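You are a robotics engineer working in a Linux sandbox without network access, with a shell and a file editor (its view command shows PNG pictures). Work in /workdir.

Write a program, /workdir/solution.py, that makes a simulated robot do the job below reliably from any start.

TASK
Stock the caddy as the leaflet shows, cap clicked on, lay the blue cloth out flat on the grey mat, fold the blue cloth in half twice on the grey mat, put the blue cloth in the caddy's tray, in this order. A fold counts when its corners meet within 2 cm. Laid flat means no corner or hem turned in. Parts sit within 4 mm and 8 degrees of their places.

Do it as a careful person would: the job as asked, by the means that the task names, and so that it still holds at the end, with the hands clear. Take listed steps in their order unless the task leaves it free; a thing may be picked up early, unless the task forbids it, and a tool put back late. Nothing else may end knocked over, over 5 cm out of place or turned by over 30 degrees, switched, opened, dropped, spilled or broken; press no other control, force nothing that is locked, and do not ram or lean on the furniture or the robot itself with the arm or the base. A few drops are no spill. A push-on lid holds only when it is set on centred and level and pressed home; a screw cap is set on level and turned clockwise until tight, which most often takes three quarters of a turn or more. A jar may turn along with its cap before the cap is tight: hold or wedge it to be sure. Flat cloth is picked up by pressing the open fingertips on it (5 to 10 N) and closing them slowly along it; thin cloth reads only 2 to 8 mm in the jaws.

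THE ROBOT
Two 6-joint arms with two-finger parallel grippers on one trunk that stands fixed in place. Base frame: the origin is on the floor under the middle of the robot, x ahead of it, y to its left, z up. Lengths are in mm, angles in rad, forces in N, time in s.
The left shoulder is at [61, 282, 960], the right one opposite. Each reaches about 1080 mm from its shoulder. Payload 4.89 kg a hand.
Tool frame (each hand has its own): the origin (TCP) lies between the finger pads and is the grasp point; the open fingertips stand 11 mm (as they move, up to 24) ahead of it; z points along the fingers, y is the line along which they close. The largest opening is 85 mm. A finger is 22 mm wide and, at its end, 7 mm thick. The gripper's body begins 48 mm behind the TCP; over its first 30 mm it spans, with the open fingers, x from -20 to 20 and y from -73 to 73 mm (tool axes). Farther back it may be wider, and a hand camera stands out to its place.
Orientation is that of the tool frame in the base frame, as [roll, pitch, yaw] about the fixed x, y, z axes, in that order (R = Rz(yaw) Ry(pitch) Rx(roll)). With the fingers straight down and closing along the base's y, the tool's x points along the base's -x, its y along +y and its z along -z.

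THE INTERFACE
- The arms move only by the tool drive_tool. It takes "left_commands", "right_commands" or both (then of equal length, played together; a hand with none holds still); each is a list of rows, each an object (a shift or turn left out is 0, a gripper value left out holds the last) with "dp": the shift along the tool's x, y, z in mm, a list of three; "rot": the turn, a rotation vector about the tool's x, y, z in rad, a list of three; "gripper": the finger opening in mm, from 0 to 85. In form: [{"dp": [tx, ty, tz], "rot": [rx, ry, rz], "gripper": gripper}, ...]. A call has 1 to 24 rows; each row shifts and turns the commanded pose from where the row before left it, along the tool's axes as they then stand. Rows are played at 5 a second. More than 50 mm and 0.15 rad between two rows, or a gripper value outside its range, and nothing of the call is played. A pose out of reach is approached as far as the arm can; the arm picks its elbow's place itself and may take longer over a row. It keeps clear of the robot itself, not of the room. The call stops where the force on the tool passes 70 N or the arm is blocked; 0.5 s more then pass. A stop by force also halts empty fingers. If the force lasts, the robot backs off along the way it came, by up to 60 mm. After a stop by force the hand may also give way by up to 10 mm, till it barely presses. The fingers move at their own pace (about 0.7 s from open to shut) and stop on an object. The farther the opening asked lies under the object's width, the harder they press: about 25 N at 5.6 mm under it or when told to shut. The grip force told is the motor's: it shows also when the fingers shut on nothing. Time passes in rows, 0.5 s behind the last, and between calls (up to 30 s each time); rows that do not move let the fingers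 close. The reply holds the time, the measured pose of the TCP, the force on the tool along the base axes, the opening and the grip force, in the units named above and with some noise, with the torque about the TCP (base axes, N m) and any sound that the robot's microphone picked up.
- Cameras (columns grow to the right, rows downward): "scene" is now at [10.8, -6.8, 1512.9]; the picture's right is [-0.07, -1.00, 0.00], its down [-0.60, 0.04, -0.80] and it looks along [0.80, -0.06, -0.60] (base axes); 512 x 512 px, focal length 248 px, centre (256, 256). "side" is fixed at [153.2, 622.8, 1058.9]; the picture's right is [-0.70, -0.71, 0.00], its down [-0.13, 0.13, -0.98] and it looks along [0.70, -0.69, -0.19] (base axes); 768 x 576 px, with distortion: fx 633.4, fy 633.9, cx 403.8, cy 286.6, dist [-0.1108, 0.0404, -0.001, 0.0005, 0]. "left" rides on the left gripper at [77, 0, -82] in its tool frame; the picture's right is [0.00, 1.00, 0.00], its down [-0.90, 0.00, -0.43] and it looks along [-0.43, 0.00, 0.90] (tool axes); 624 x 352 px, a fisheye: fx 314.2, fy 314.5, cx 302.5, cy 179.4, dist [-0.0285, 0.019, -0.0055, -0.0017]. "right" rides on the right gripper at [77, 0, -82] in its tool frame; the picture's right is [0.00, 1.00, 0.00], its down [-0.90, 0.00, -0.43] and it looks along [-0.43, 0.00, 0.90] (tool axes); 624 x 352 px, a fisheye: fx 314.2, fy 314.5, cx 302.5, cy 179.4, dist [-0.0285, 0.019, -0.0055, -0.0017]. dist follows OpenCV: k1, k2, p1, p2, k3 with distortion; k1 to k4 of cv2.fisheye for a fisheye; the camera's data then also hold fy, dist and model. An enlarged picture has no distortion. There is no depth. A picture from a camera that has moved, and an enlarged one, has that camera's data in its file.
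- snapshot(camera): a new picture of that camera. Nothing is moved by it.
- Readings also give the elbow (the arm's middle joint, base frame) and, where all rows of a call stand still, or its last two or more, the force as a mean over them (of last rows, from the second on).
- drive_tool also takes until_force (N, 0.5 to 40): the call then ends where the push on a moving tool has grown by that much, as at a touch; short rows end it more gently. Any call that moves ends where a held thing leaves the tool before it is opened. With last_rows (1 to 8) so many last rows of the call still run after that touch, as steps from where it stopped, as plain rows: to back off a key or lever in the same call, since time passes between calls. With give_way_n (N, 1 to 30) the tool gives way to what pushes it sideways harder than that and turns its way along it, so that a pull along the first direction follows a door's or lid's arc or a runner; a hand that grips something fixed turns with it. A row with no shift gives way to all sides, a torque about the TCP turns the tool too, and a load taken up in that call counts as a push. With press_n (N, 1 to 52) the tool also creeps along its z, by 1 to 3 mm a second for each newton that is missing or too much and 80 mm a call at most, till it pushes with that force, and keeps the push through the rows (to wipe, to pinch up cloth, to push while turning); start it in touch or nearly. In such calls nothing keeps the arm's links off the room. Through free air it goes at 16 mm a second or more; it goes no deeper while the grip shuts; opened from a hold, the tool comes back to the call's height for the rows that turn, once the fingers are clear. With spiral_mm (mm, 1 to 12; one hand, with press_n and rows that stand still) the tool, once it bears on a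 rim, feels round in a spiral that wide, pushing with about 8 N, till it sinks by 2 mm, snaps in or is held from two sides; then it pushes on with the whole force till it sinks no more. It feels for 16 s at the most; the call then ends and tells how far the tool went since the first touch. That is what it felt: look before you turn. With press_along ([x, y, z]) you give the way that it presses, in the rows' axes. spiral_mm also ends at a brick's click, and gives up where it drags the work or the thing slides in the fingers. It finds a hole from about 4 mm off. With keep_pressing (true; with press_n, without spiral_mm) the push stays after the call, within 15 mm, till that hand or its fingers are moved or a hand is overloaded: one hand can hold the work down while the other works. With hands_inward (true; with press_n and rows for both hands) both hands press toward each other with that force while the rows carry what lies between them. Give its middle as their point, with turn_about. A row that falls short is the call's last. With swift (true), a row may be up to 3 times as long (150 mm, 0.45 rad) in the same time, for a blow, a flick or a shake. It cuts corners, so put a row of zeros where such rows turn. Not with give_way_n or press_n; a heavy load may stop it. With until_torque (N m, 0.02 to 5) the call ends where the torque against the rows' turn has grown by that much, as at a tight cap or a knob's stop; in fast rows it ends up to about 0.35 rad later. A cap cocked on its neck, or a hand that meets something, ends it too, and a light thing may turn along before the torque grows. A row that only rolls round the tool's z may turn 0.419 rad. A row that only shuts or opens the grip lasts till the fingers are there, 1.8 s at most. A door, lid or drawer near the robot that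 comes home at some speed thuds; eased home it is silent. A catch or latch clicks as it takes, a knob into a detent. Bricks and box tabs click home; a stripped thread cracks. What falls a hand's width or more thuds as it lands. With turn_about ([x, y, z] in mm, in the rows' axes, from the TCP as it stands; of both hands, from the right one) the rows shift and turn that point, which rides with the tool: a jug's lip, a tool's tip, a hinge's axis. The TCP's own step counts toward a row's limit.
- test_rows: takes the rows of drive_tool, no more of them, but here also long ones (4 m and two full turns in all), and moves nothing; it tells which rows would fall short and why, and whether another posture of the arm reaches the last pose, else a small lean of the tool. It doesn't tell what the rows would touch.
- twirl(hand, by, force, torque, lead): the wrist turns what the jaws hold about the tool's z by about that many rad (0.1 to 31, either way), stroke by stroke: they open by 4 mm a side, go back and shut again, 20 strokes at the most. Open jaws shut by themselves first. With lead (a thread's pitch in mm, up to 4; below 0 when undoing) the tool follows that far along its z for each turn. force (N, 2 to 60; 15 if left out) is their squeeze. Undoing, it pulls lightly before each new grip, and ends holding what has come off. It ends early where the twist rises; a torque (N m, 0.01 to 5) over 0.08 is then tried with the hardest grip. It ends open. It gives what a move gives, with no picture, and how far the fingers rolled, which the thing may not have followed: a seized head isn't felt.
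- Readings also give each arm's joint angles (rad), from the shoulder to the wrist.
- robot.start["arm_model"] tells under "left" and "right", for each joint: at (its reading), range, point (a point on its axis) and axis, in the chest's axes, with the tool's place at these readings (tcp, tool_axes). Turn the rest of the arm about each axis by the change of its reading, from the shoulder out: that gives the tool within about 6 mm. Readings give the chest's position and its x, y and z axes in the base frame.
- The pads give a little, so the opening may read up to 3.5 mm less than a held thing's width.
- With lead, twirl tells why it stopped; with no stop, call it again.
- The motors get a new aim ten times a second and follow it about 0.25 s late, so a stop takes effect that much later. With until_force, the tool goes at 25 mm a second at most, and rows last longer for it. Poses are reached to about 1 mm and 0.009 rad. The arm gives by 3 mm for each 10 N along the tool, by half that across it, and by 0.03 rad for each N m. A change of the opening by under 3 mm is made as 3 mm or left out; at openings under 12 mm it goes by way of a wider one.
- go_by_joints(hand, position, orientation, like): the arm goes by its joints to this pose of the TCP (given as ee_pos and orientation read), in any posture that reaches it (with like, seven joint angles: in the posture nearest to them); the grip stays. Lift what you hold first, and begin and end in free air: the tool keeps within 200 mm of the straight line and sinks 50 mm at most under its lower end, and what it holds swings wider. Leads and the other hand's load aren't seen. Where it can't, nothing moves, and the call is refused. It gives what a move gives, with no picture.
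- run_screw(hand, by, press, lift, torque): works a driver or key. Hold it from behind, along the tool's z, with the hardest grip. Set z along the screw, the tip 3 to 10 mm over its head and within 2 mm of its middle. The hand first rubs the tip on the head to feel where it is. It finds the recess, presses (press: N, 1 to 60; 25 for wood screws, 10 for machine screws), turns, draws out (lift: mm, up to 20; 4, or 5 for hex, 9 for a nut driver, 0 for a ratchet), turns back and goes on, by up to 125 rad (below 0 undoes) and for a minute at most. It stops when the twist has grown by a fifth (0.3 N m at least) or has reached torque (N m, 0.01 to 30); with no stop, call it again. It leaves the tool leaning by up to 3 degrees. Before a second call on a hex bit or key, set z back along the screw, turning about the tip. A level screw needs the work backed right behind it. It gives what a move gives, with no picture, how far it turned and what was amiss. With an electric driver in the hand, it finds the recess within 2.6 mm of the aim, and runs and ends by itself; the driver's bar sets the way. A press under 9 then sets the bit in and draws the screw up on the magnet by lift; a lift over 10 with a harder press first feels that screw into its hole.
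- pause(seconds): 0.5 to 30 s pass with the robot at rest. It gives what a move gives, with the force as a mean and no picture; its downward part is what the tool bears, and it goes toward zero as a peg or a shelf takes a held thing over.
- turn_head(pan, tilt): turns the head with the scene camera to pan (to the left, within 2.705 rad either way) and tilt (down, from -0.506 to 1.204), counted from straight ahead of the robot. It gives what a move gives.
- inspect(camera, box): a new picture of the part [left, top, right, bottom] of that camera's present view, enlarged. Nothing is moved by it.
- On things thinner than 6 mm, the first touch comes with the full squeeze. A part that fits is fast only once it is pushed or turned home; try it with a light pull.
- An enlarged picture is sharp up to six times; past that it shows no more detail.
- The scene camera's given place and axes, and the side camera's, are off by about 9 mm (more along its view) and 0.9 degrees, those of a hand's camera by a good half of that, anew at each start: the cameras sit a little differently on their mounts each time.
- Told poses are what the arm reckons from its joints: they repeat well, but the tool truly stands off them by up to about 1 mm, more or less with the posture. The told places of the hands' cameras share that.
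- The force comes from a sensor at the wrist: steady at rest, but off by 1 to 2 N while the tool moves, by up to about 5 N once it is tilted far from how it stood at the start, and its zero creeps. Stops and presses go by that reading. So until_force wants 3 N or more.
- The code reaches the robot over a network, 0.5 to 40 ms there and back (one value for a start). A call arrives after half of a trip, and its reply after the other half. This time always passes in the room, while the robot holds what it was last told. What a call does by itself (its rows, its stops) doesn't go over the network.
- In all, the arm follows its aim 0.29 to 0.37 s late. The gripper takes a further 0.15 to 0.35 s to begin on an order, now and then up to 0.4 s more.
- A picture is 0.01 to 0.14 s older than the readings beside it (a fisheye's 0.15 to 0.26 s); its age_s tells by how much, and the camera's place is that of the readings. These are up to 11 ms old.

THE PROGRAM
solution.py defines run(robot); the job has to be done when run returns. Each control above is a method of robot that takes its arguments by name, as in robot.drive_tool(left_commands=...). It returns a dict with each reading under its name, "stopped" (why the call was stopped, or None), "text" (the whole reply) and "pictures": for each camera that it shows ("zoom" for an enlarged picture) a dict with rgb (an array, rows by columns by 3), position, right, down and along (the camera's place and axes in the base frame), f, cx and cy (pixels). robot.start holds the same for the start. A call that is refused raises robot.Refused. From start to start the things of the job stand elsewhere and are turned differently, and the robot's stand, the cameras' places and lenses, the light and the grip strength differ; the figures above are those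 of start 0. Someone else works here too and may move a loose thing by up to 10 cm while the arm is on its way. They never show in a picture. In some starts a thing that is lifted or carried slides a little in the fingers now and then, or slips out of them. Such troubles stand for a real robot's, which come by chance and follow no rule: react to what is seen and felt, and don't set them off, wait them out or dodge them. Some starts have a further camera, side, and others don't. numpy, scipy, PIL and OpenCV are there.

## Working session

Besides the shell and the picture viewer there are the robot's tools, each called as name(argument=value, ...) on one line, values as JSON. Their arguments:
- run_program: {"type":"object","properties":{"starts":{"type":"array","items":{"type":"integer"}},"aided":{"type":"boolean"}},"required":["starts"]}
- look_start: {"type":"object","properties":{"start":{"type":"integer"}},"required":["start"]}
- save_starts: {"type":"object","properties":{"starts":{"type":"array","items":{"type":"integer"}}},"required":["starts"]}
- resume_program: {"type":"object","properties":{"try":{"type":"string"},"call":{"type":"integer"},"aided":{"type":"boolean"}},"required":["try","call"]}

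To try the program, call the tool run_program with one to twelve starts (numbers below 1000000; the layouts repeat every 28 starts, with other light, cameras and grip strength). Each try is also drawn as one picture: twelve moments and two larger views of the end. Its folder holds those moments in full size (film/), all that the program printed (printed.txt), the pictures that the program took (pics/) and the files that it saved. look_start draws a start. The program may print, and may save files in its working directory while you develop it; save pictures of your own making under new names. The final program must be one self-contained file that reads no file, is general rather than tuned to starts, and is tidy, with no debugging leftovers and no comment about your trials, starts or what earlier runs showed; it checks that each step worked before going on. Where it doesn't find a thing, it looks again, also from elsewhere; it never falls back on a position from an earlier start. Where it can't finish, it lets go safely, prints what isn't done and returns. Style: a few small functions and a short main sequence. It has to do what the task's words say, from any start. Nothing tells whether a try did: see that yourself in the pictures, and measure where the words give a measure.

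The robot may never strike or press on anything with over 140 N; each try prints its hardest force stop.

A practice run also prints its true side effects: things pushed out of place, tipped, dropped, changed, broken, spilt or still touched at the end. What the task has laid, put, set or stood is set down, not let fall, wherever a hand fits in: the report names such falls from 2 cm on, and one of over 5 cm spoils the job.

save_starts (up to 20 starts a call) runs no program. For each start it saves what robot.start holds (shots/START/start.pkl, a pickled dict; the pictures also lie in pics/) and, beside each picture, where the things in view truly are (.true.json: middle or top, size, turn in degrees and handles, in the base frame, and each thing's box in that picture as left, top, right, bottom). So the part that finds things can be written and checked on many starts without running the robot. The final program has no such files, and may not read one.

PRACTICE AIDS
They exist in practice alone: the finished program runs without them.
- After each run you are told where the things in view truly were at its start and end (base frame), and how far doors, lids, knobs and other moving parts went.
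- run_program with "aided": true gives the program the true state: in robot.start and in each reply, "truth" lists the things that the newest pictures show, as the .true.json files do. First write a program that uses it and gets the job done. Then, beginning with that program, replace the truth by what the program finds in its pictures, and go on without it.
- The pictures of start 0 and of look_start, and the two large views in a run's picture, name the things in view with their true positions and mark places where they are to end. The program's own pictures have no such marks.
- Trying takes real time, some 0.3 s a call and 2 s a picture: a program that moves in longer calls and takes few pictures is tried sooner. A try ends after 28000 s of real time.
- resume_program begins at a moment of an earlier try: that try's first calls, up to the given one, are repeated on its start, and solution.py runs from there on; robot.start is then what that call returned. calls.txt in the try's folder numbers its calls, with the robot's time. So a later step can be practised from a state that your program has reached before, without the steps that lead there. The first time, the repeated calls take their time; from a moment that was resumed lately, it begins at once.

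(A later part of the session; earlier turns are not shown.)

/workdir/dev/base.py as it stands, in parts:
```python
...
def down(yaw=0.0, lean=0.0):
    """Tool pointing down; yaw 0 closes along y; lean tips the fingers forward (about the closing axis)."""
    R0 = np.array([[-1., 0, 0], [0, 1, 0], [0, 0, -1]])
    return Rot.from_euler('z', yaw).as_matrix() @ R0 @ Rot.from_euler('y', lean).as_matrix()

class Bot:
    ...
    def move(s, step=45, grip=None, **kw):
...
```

View /workdir/runs/003_start0/film.png

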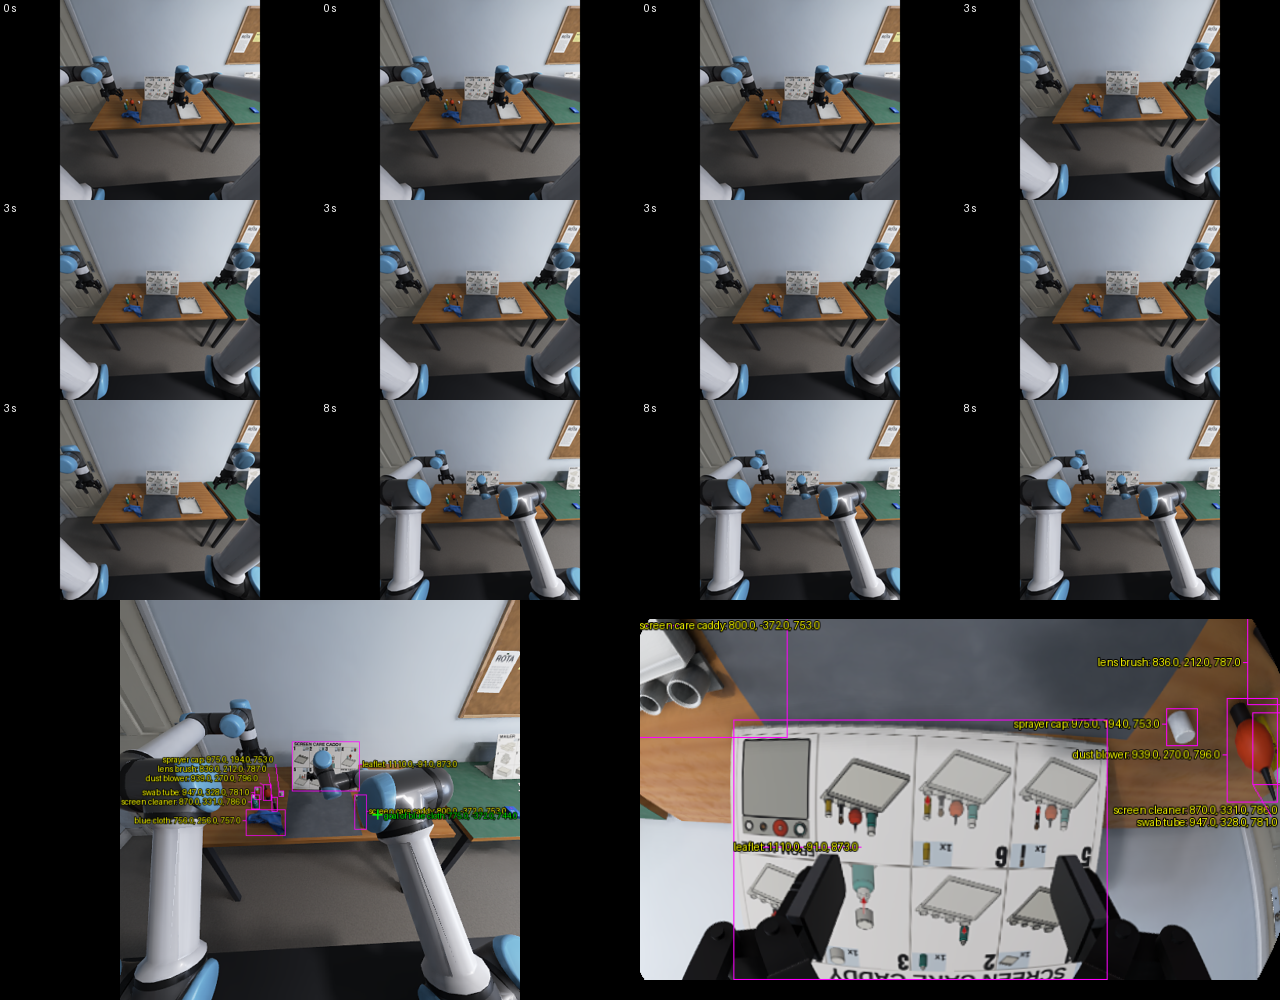

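```bash
cd /workdir; cat > dev/mont.py <<'E'
import sys,numpy as np,cv2
from PIL import Image
def mont(files,out,cols=3,h=None,rot=False):
    ims=[]
    for f in files:
        im=np.array(Image.open(f).convert('RGB')) if isinstance(f,str) else f
        if h: im=cv2.resize(im,(int(im.shape[1]*h/im.shape[0]),h),interpolation=cv2.INTER_AREA if h<im.shape[0] else cv2.INTER_CUBIC)
        if rot: im=im[::-1,::-1]
        im=im.copy()
        if isinstance(f,str): cv2.putText(im,f.split('/')[-1][:-4],(3,14),0,0.5,(255,255,0),1)
        ims.append(im)
    H=max(i.shape[0] for i in ims);W=max(i.shape[1] for i in ims)
    rows=(len(ims)+cols-1)//cols
    o=np.zeros((rows*H,cols*W,3),np.uint8)
    for k,i in enumerate(ims): o[k//cols*H:k//cols*H+i.shape[0],k%cols*W:k%cols*W+i.shape[1]]=i
    Image.fromarray(o).save(out)
if __name__=='__main__':
    mont(sys.argv[4:],sys.argv[1],int(sys.argv[2]),int(sys.argv[3]) or None)
E
P=runs/003_start0/pics; python3 dev/mont.py view/a.png 3 0 $P/004_zoom.png $P/005_zoom.png $P/006_zoom.png; python3 dev/mont.py view/b.png 2 0 $P/007_zoom.png $P/008_zoom.png $P/009_zoom.png $P/017_zoom.png;  python3 dev/mont.py view/c.png 2 0 $P/011_left.png $P/012_right.png $P/013_zoom.png $P/014_zoom.png
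```

```text
(no output)
```

View /workdir/view/a.png

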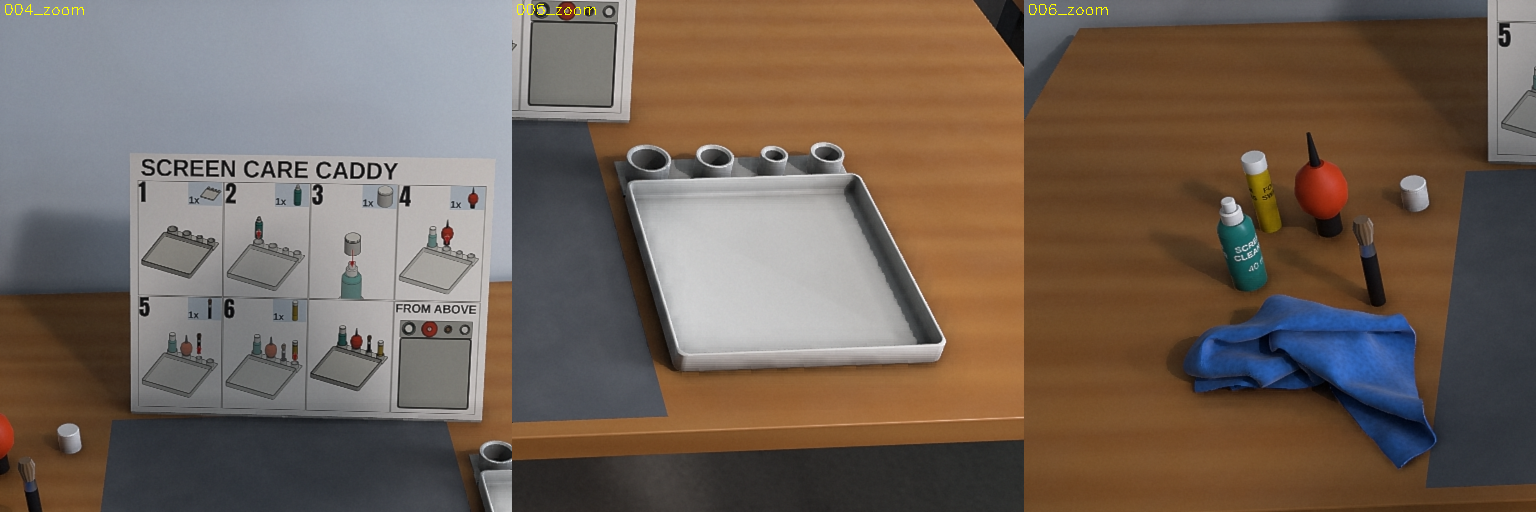

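View /workdir/view/b.png

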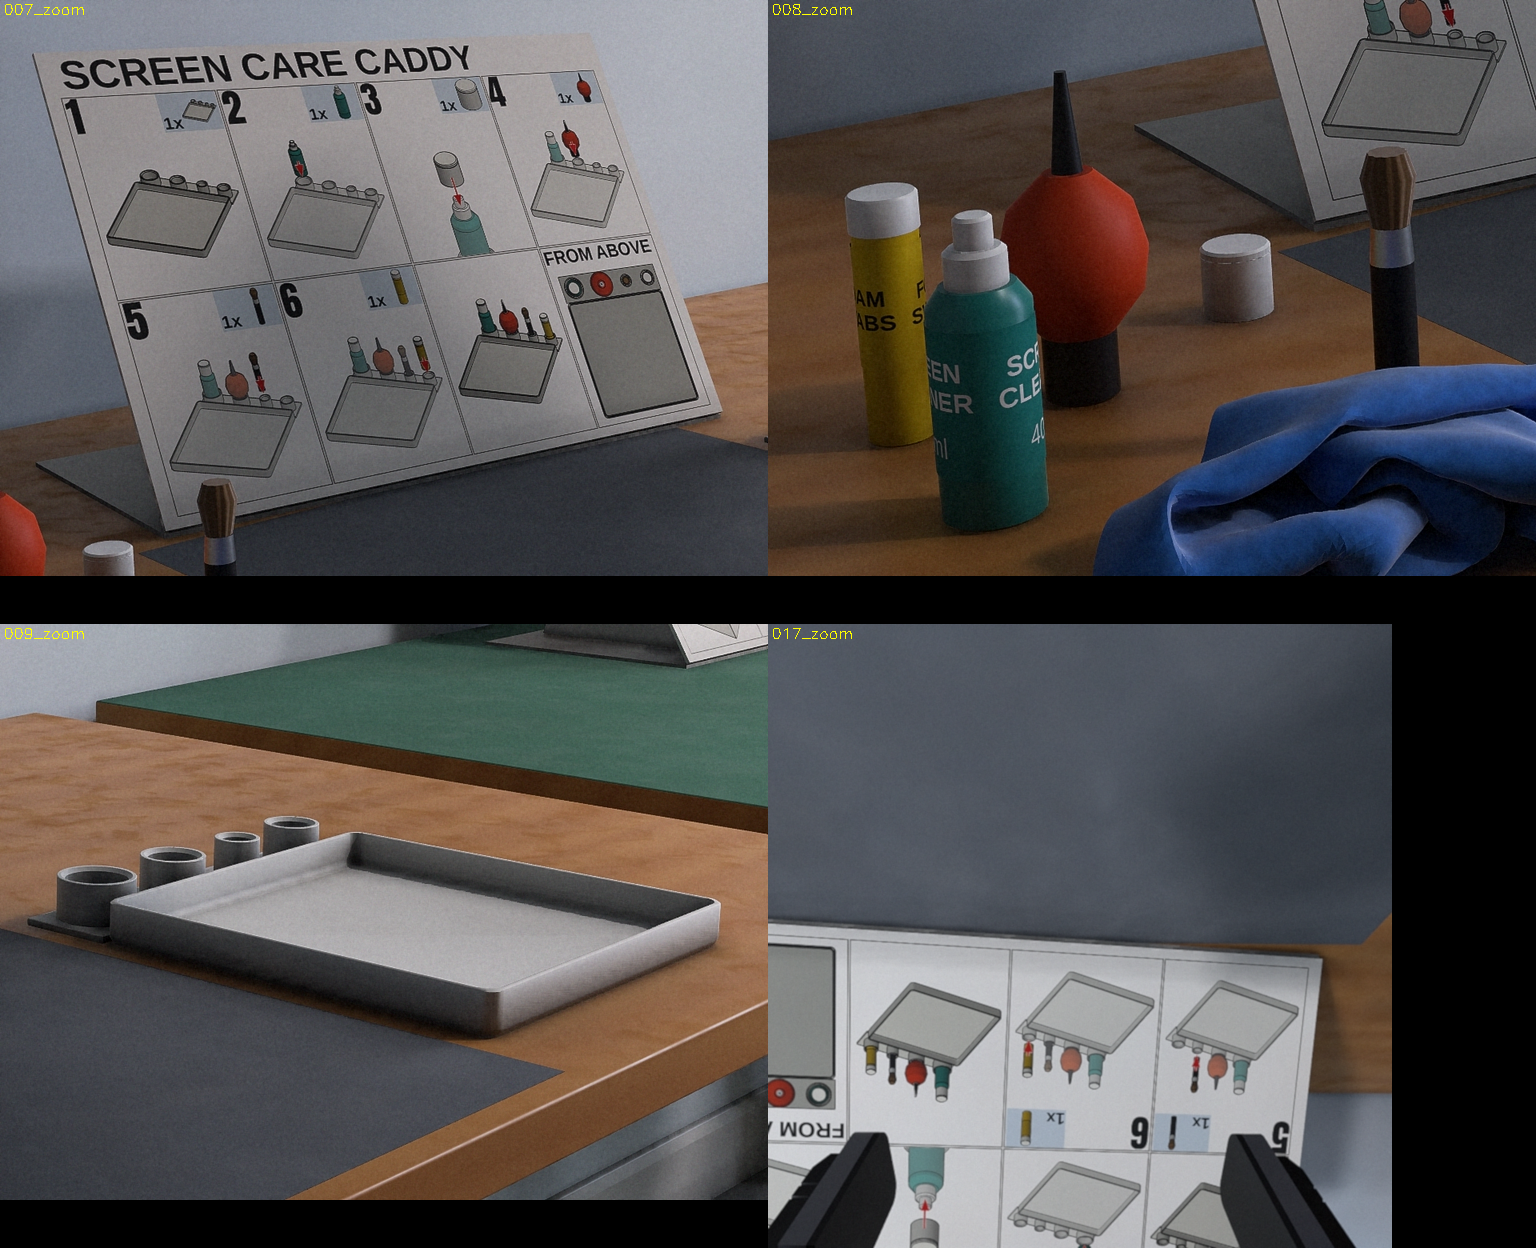

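View /workdir/view/c.png

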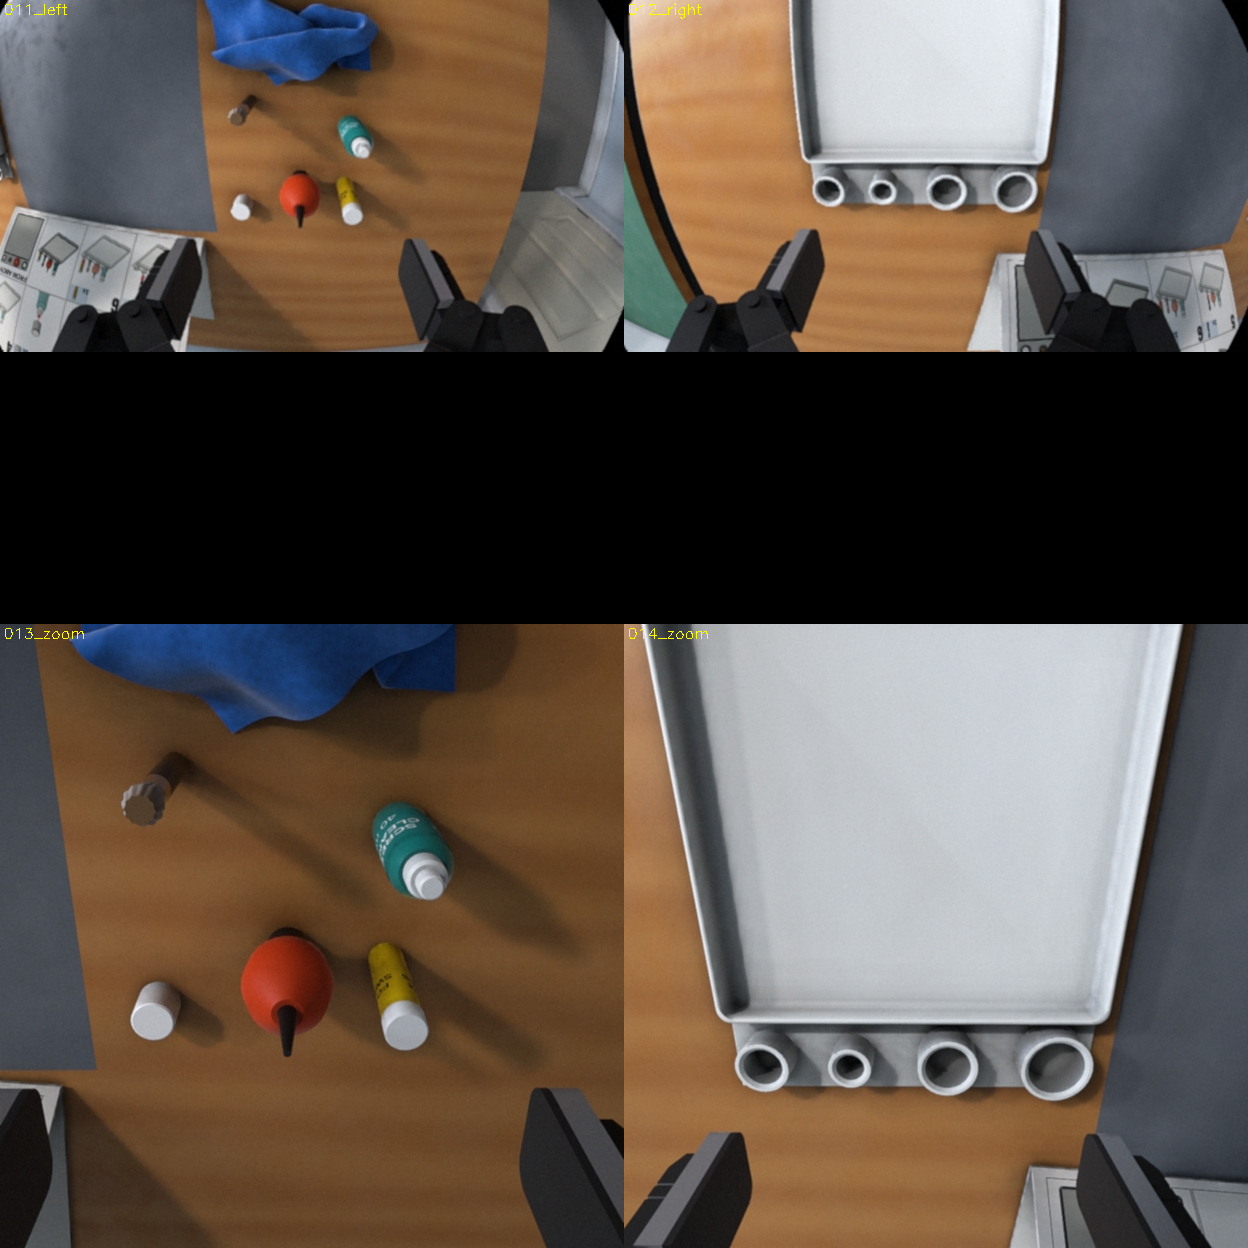

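```bash
cd /workdir; python3 -c "
import pickle,numpy as np,cv2,sys
sys.path.insert(0,'dev')
from mont import mont
ims=[]
for s in range(28):
    d=pickle.load(open(f'shots/{s}/start.pkl','rb'))
    p=d['pictures']['side']
    def pr(P):
        v=np.array(P)-p['position']; return np.array([v@p['right'],v@p['down']])/(v@p['along'])*p['f']+[p['cx'],p['cy']]
    c=pr([1070,-50,860]).astype(int)
    im=p['rgb'][max(0,c[1]-110):c[1]+110,max(0,c[0]-170):c[0]+170]
    ims.append(im)
    print(s,p['position'],p['rgb'].shape,d['pictures']['scene']['f'],d['pictures']['scene']['position'],d['pictures']['left']['f'],d['pictures']['left']['rgb'].shape,d['pictures']['left'].get('model'),d['pictures']['right']['f'],d['pictures']['scene']['rgb'].shape,d['pictures']['scene'].get('model'))
mont(ims,'view/a.png',5)
"
```

```text
0 [ 153.2  622.8 1058.9] (576, 768, 3) 247.8 [  10.8   -6.8 1512.9] 314.2 (352, 624, 3) fisheye 314.2 (512, 512, 3) None
1 [ 540.8 -916.8 1077.8] (576, 768, 3) 256.3 [   2.3   -8.  1497.3] 314.2 (352, 624, 3) fisheye 314.2 (512, 512, 3) None
2 [ 151.6  565.9 1207. ] (576, 768, 3) 203.3 [  11.2   -3.5 1513.4] 314.2 (352, 624, 3) fisheye 314.2 (512, 512, 3) None
3 [ 117.2 -678.  1049.1] (576, 768, 3) 201.7 [  15.1   -3.9 1524.1] 314.2 (352, 624, 3) fisheye 314.2 (512, 512, 3) None
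4 [ 249.9 -718.3 1272.5] (576, 768, 3) 251.3 [   5.3   -3.4 1501.5] 314.2 (352, 624, 3) fisheye 314.2 (512, 512, 3) None
5 [  25.7 1010.9 1211.4] (576, 768, 3) 232.4 [  11.8   -8.2 1515.7] 314.2 (352, 624, 3) fisheye 314.2 (512, 512, 3) None
6 [ 200.7  630.2 1160.7] (576, 768, 3) 223.6 [   6.6  -12.4 1505.3] 314.2 (352, 624, 3) fisheye 314.2 (512, 512, 3) None
7 [  187.7 -1146.9  1309.8] (576, 768, 3) 214.9 [  11.7   -8.6 1515.6] 314.2 (352, 624, 3) fisheye 314.2 (512, 512, 3) None
8 [  13.5 -932.7 1416.9] (576, 768, 3) 205.7 [1.1700e+01 1.2000e+00 1.5143e+03] 314.2 (352, 624, 3) fisheye 314.2 (512, 512, 3) None
9 [ 201.  -712.  1169.7] (576, 768, 3) 195.8 [  14.9   -5.  1523.7] 314.2 (352, 624, 3) fisheye 314.2 (512, 512, 3) None
10 [ 762.6  819.8 1294.8] (576, 768, 3) 262.8 [  13.2   -4.2 1518.5] 314.2 (352, 624, 3) fisheye 314.2 (512, 512, 3) None
11 [   48.  -1053.   1170.7] (576, 768, 3) 257.9 [   8.6   -3.8 1507.8] 314.2 (352, 624, 3) fisheye 314.2 (512, 512, 3) None
12 [ 178.2 -726.9 1054.5] (576, 768, 3) 193.3 [  12.    -3.1 1515.3] 314.2 (352, 624, 3) fisheye 314.2 (512, 512, 3) None
13 [ 282.5  742.7 1118.6] (576, 768, 3) 220.9 [   9.4   -8.3 1510.1] 314.2 (352, 624, 3) fisheye 314.2 (512, 512, 3) None
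14 [ 129.1 -656.9 1207. ] (576, 768, 3) 199.8 [  12.4   -8.7 1517.3] 314.2 (352, 624, 3) fisheye 314.2 (512, 512, 3) None
15 [ 197.1 -744.4 1122.6] (576, 768, 3) 200.0 [  12.3   -7.5 1516.5] 314.2 (352, 624, 3) fisheye 314.2 (512, 512, 3) None
16 [ 324.5  764.2 1067.1] (576, 768, 3) 200.4 [ 6.5000e+00 -1.4000e+00  1.5037e+03] 314.2 (352, 624, 3) fisheye 314.2 (512, 512, 3) None
17 [ 113.  -618.7 1189.9] (576, 768, 3) 253.9 [   3.7  -10.5 1499.9] 314.2 (352, 624, 3) fisheye 314.2 (512, 512, 3) None
18 [ 323.1 -785.2 1277.7] (576, 768, 3) 248.0 [  11.6   -8.7 1515.3] 314.2 (352, 624, 3) fisheye 314.2 (512, 512, 3) None
19 [ 493.5  823.7 1120.8] (576, 768, 3) 228.4 [  11.1    2.2 1513.1] 314.2 (352, 624, 3) fisheye 314.2 (512, 512, 3) None
20 [ 109.9 -645.8 1140.8] (576, 768, 3) 226.9 [  -3.4   -2.4 1488.9] 314.2 (352, 624, 3) fisheye 314.2 (512, 512, 3) None
21 [  247.3 -1175.2  1149.5] (576, 768, 3) 262.8 [   9.1   -2.8 1508.7] 314.2 (352, 624, 3) fisheye 314.2 (512, 512, 3) None
22 [ 380.4 -815.3 1221.6] (576, 768, 3) 191.5 [   7.    -2.9 1504.6] 314.2 (352, 624, 3) fisheye 314.2 (512, 512, 3) None
23 [ 228.7  720.5 1112.7] (576, 768, 3) 252.6 [5.6000e+00 2.0000e-01 1.5022e+03] 314.2 (352, 624, 3) fisheye 314.2 (512, 512, 3) None
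24 [ -12.2 -987.  1254. ] (576, 768, 3) 230.1 [   4.    -4.1 1499.7] 314.2 (352, 624, 3) fisheye 314.2 (512, 512, 3) None
25 [ 363.   714.7 1267.7] (576, 768, 3) 248.0 [  13.4   -7.8 1519.6] 314.2 (352, 624, 3) fisheye 314.2 (512, 512, 3) None
26 [ 516.3  819.1 1047.9] (576, 768, 3) 248.0 [   8.7   -1.8 1507.8] 314.2 (352, 624, 3) fisheye 314.2 (512, 512, 3) None
27 [  173.6 -1137.9  1131.1] (576, 768, 3) 204.7 [ 7.0000e-01 -1.1400e+01  1.4954e+03] 314.2 (352, 624, 3) fisheye 314.2 (512, 512, 3) None
```

View /workdir/view/a.png

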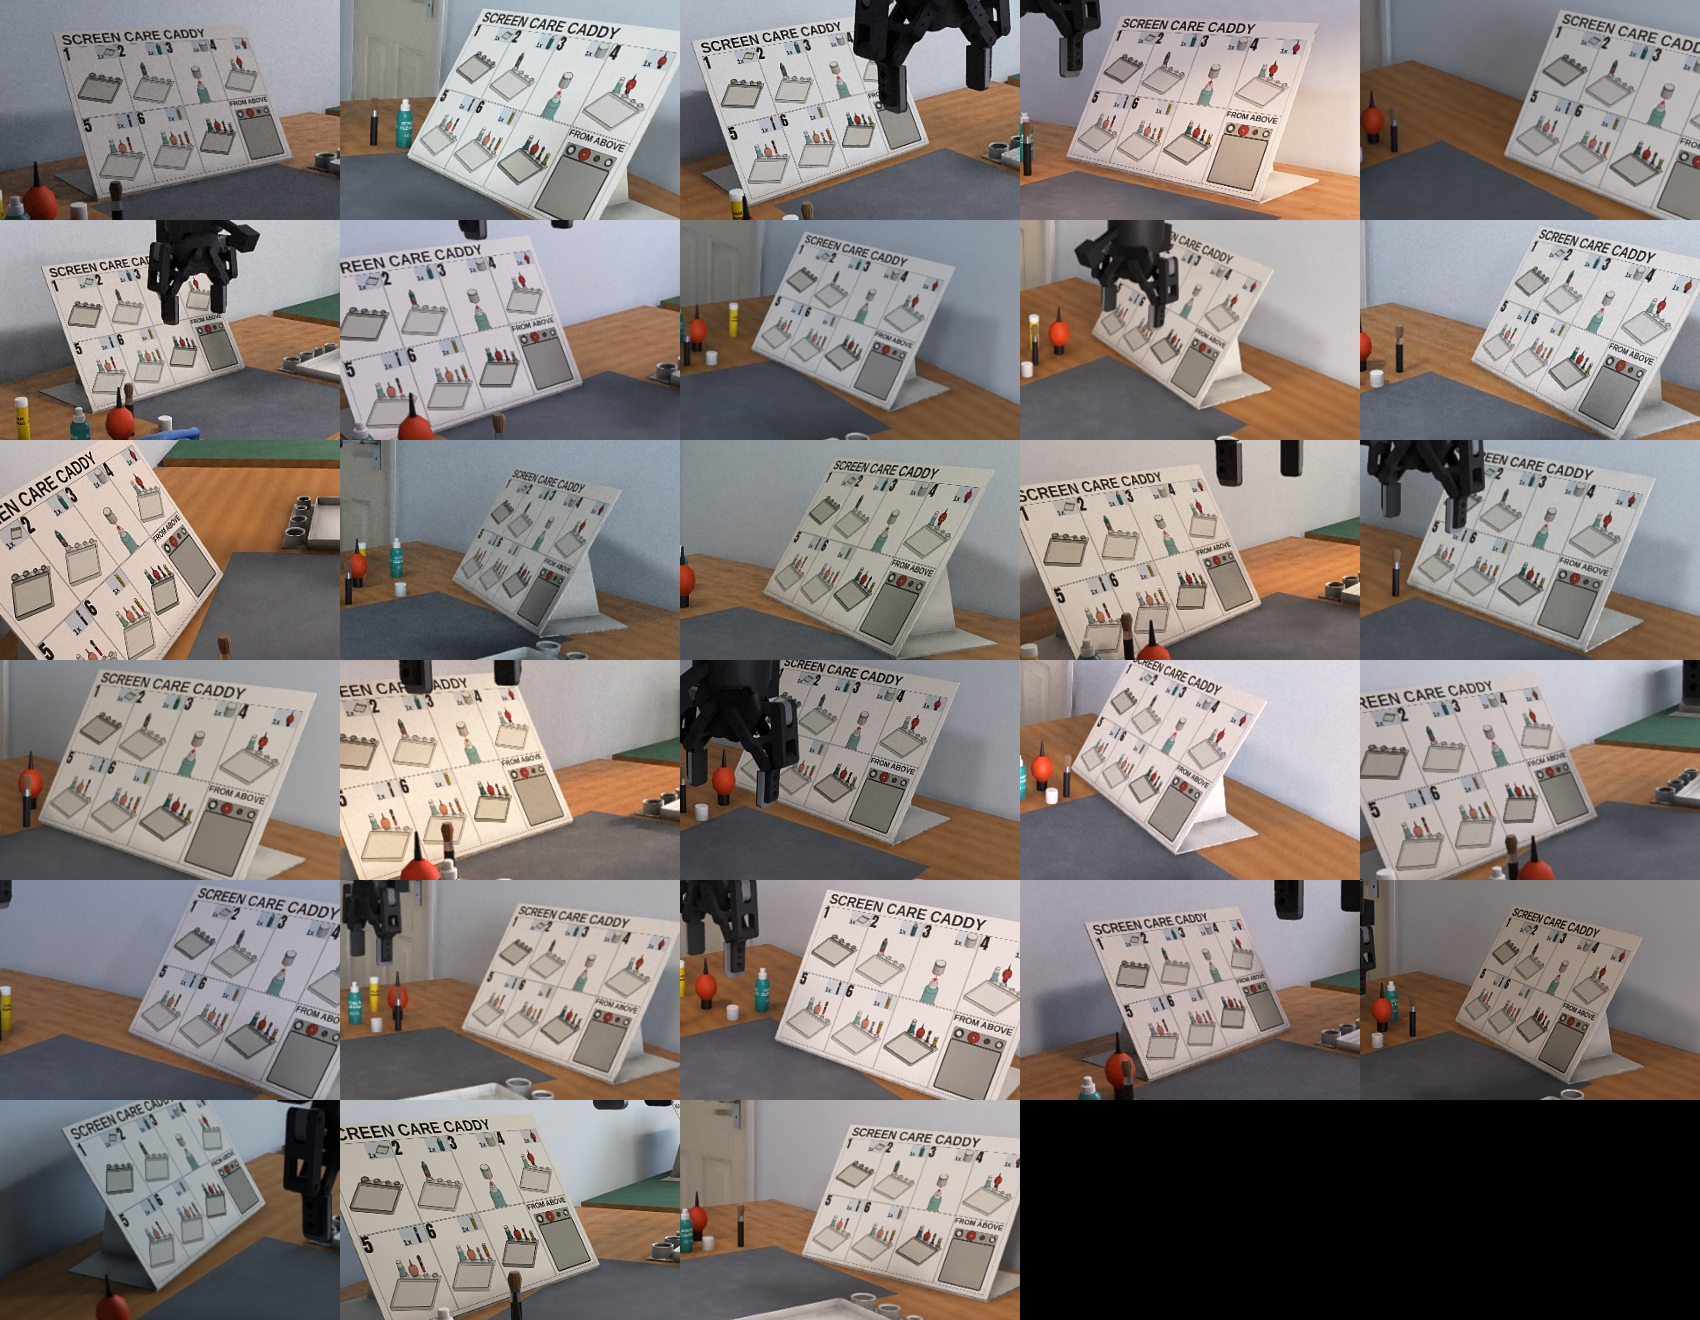

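```bash
cd /workdir; cat >> dev/base.py <<'E'

def project(p, P):
    v = np.asarray(P, float) - p['position']
    x, y, z = v @ p['right'], v @ p['down'], v @ p['along']
    if p.get('model') == 'fisheye':
        r = np.hypot(x, y) + 1e-9; th = np.arctan2(r, z); k = p['dist']
        d = th * (1 + k[0] * th**2 + k[1] * th**4 + k[2] * th**6 + k[3] * th**8) / r
        return np.stack([p['cx'] + p['f'] * d * x, p['cy'] + p['fy'] * d * y], -1)
    return np.stack([p['cx'] + p['f'] * x / z, p['cy'] + p['f'] * y / z], -1)

def zoom(b, cam, P, rad):
    if cam == 'scene' or cam == 'side':
        p = b.cams.get(cam) if hasattr(b, 'cams') else None
        if p is None:
            if not hasattr(b, 'cams'): b.cams = {}
            p = b.cams[cam] = b.r.snapshot(camera=cam)['pictures'][cam]
    else:
        p = b.r.snapshot(camera=cam)['pictures'][cam]
    c = project(p, P); r = rad * p['f'] / np.linalg.norm(np.array(P) - p['position'])
    H, W = p['rgb'].shape[:2]
    box = [int(max(0, c[0] - r)), int(max(0, c[1] - r)), int(min(W, c[0] + r)), int(min(H, c[1] + r))]
    r = b.r.inspect(camera=cam, box=box)
    cloth(r)
    return r['pictures']['zoom']

def cloth(r):
    for t in r.get('truth', []) if isinstance(r.get('truth', []), list) else r['truth'].get('things', []):
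        if t['name'] == 'blue cloth':
            print('   cloth', t['own_corners'], t['top_z'], t['lies_open']); return t

def st(b, h, tag=''):
    r = b.last
    print(tag, r['time_s'], h, r[h + '_ee_pos'], 'F', r[h + '_wrist_force'], 'w', r[h + '_gripper_width'], r[h + '_grasp_force'], r['stopped'], '|', r['text'].split('time_s')[0].strip())
E
cat > /tmp/e1.py <<'E'
def run(robot):
    b = Bot(robot)
    t=time.time()
    b.move(left=([720,250,950],down()), right=([600,-500,1100],down()))
    r=robot.snapshot(camera='left'); print(r.keys()); print(r['truth'])
    robot.inspect(camera='left',box=[150,0,470,300])
    # corner
    c=np.array([644,172.]); u=np.array([np.cos(0.45),np.sin(0.45)])
    p=c+u*25
    R=down(0.45)
    b.move(left=([p[0],p[1],790],R),grip=45); st(b,'left')
    robot.snapshot(camera='left')
    b.move(left=([p[0],p[1],750],R),until_force=4); st(b,'left')
    b.last=robot.drive_tool(left_commands=[{}]*3,press_n=7); st(b,'left','press')
    robot.snapshot(camera='left')
    t=time.time()
    b.last=robot.drive_tool(left_commands=[{'gripper':g} for g in (38,30,22,14,6,0,0,0)],press_n=7); st(b,'left','close')
    print(time.time()-t)
    robot.snapshot(camera='left')
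    zoom(b,'side',[650,180,760],120)
    b.move(left=([p[0],p[1],860],R),step=20); st(b,'left')
    robot.snapshot(camera='left')
    zoom(b,'side',[680,220,800],200)
    t=time.time()
    b.move(left=([700,120,1220],down()),step=25); st(b,'left')
    print(time.time()-t)
    robot.pause(seconds=2)
    robot.snapshot(camera='left')
    zoom(b,'scene',[700,120,1000],280)
    zoom(b,'side',[700,120,1000],280)
E
cat dev/base.py /tmp/e1.py > solution.py
```

```text
(no output)
```

run_program(starts=[0], aided=true)

```text
start 0: the program ran to its end; ended at 19 s after 21 calls; force stops 0; side effects: cc cloth is still touched; picture: runs/004_start0/film.png
truly, at the start (base frame, mm): screen cleaner middle [870.0, 331.0, 786.0], turned -112.0 degrees; dust blower middle [939.0, 270.0, 796.0], turned -98.0 degrees; lens brush middle [836.0, 212.0, 787.0], turned -99.0 degrees; swab tube middle [947.0, 328.0, 781.0], turned -90.0 degrees; sprayer cap middle [975.0, 194.0, 753.0], turned -81.0 degrees; blue cloth middle [756.0, 256.0, 757.0], its own corners [[801.0, 354.0, 741.0], [755.0, 279.0, 741.0], [644.0, 172.0, 741.0], [820.0, 243.0, 741.0]], 21% lying open; grey mat top [825.0, -50.0, 740.0], turned -90.0 degrees; caddy's tray top [775.0, -372.0, 744.0], turned -90.0 degrees; screen care caddy middle [800.0, -372.0, 753.0], turned -90.0 degrees
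truly, at the end (base frame, mm): screen cleaner middle [870.0, 331.0, 786.0], turned -112.0 degrees; dust blower middle [939.0, 270.0, 796.0], turned -98.0 degrees; lens brush middle [836.0, 212.0, 787.0], turned -99.0 degrees; swab tube middle [947.0, 328.0, 781.0], turned -90.0 degrees; sprayer cap middle [975.0, 194.0, 753.0], turned -81.0 degrees; blue cloth middle [718.0, 114.0, 1006.0], its own corners [[720.0, 60.0, 817.0], [682.0, 168.0, 964.0], [680.0, 120.0, 1195.0], [694.0, 131.0, 924.0]], 10% lying open; grey mat top [825.0, -50.0, 740.0], turned -90.0 degrees; caddy's tray top [775.0, -372.0, 744.0], turned -90.0 degrees; screen care caddy middle [800.0, -372.0, 753.0], turned -90.0 degrees
w': -112.0, 'tilt': 0, 'foot_top_z': [740.0, 833.0]}, {'name': 'dust blower', 'centre': [939.0, 270.0, 796.0], 'size': [48.0, 48.0, 112.0], 'yaw': -98.0, 'tilt': 0, 'foot_top_z': [740.0, 852.0]}, {'name': 'lens brush', 'centre': [836.0, 212.0, 787.0], 'size': [17.0, 17.0, 94.0], 'yaw': -99.0, 'tilt': 0, 'foot_top_z': [740.0, 834.0]}, {'name': 'swab tube', 'centre': [947.0, 328.0, 781.0], 'size': [21.0, 21.0, 82.0], 'yaw': -90.0, 'tilt': 0, 'foot_top_z': [740.0, 822.0]}, {'name': 'sprayer cap', 'centre': [975.0, 194.0, 753.0], 'size': [25.0, 25.0, 26.0], 'yaw': -81.0, 'tilt': 0, 'foot_top_z': [740.0, 766.0]}, {'name': 'blue cloth', 'centre': [756.0, 256.0, 757.0], 'corners': [[779.0, 172.0, 755.0], [801.0, 354.0, 741.0], [746.0, 356.0, 755.0], [644.0, 172.0, 741.0]], 'top_z': 790.0, 'own_corners': [[801.0, 354.0, 741.0], [755.0, 279.0, 741.0], [644.0, 172.0, 741.0], [820.0, 243.0, 741.0]], 'lies_open': 0.21}, {'name': 'grey mat', 'top': [825.0, -50.0, 740.0], 'size': [400.0, 400.0], 'yaw': -90.0}, {'name': "caddy's tray", 'top': [775.0, -372.0, 744.0], 'size': [210.0, 210.0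], 'yaw': -90.0}, {'name': 'screen care caddy', 'centre': [800.0, -372.0, 753.0], 'size': [216.0, 266.0, 26.0], 'yaw': -90.0, 'tilt': 0, 'foot_top_z': [740.0, 766.0]}]
 4.0 left [666.4, 183.0, 789.8] F [-0.1, 0.8, -0.7] w 45.2 0.0 None | 
stopped stopped in row 1 (left hand): the force on the tool changed by as much as was asked; the commanded pose now lies on the row's line, as far along as the tool got
 6.1 left [667.1, 182.7, 764.3] F [0.3, 0.3, 1.6] w 45.2 0.6 stopped in row 1 (left hand): the force on the tool changed by as much as was asked; the commanded pose now lies on the row's line, as far along as the tool got | 
press 7.3 left [667.0, 182.3, 764.0] F [0.9, 0.8, 6.4] w 45.6 1.1 None | 
close 11.0 left [667.2, 182.3, 766.0] F [1.2, 0.9, 5.9] w 2.3 25.1 None | 
9.64001750946045
   cloth [[800.0, 353.0, 741.0], [755.0, 279.0, 741.0], [648.0, 174.0, 743.0], [819.0, 246.0, 741.0]] 789.0 0.2
 12.7 left [666.4, 182.3, 857.0] F [0.8, 0.6, -0.8] w 2.3 24.6 None | 
   cloth [[803.0, 348.0, 741.0], [752.0, 277.0, 741.0], [647.0, 174.0, 834.0], [821.0, 247.0, 742.0]] 844.0 0.19
 16.4 left [700.6, 118.9, 1218.6] F [0.1, 1.1, -0.5] w 2.3 24.6 None | 
8.241209745407104
   cloth [[721.0, 60.0, 817.0], [681.0, 166.0, 964.0], [680.0, 120.0, 1195.0], [694.0, 130.0, 924.0]] 1206.0 0.1
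   cloth [[720.0, 60.0, 817.0], [681.0, 167.0, 964.0], [680.0, 120.0, 1195.0], [694.0, 131.0, 924.0]] 1206.0 0.1
```

```bash
cd /workdir; P=runs/004_start0/pics; ls $P/*.png; python3 dev/mont.py view/a.png 3 0 $(ls $P/*.png | grep -v 000_ | grep -v _side | grep -v _scene)
```

```text
runs/004_start0/pics/000_left.png
runs/004_start0/pics/000_right.png
runs/004_start0/pics/000_scene.png
runs/004_start0/pics/000_side.png
runs/004_start0/pics/002_left.png
runs/004_start0/pics/003_zoom.png
runs/004_start0/pics/005_left.png
runs/004_start0/pics/009_left.png
runs/004_start0/pics/011_left.png
runs/004_start0/pics/012_side.png
runs/004_start0/pics/013_zoom.png
runs/004_start0/pics/016_left.png
runs/004_start0/pics/017_zoom.png
runs/004_start0/pics/021_left.png
runs/004_start0/pics/022_scene.png
runs/004_start0/pics/023_zoom.png
runs/004_start0/pics/024_zoom.png
```

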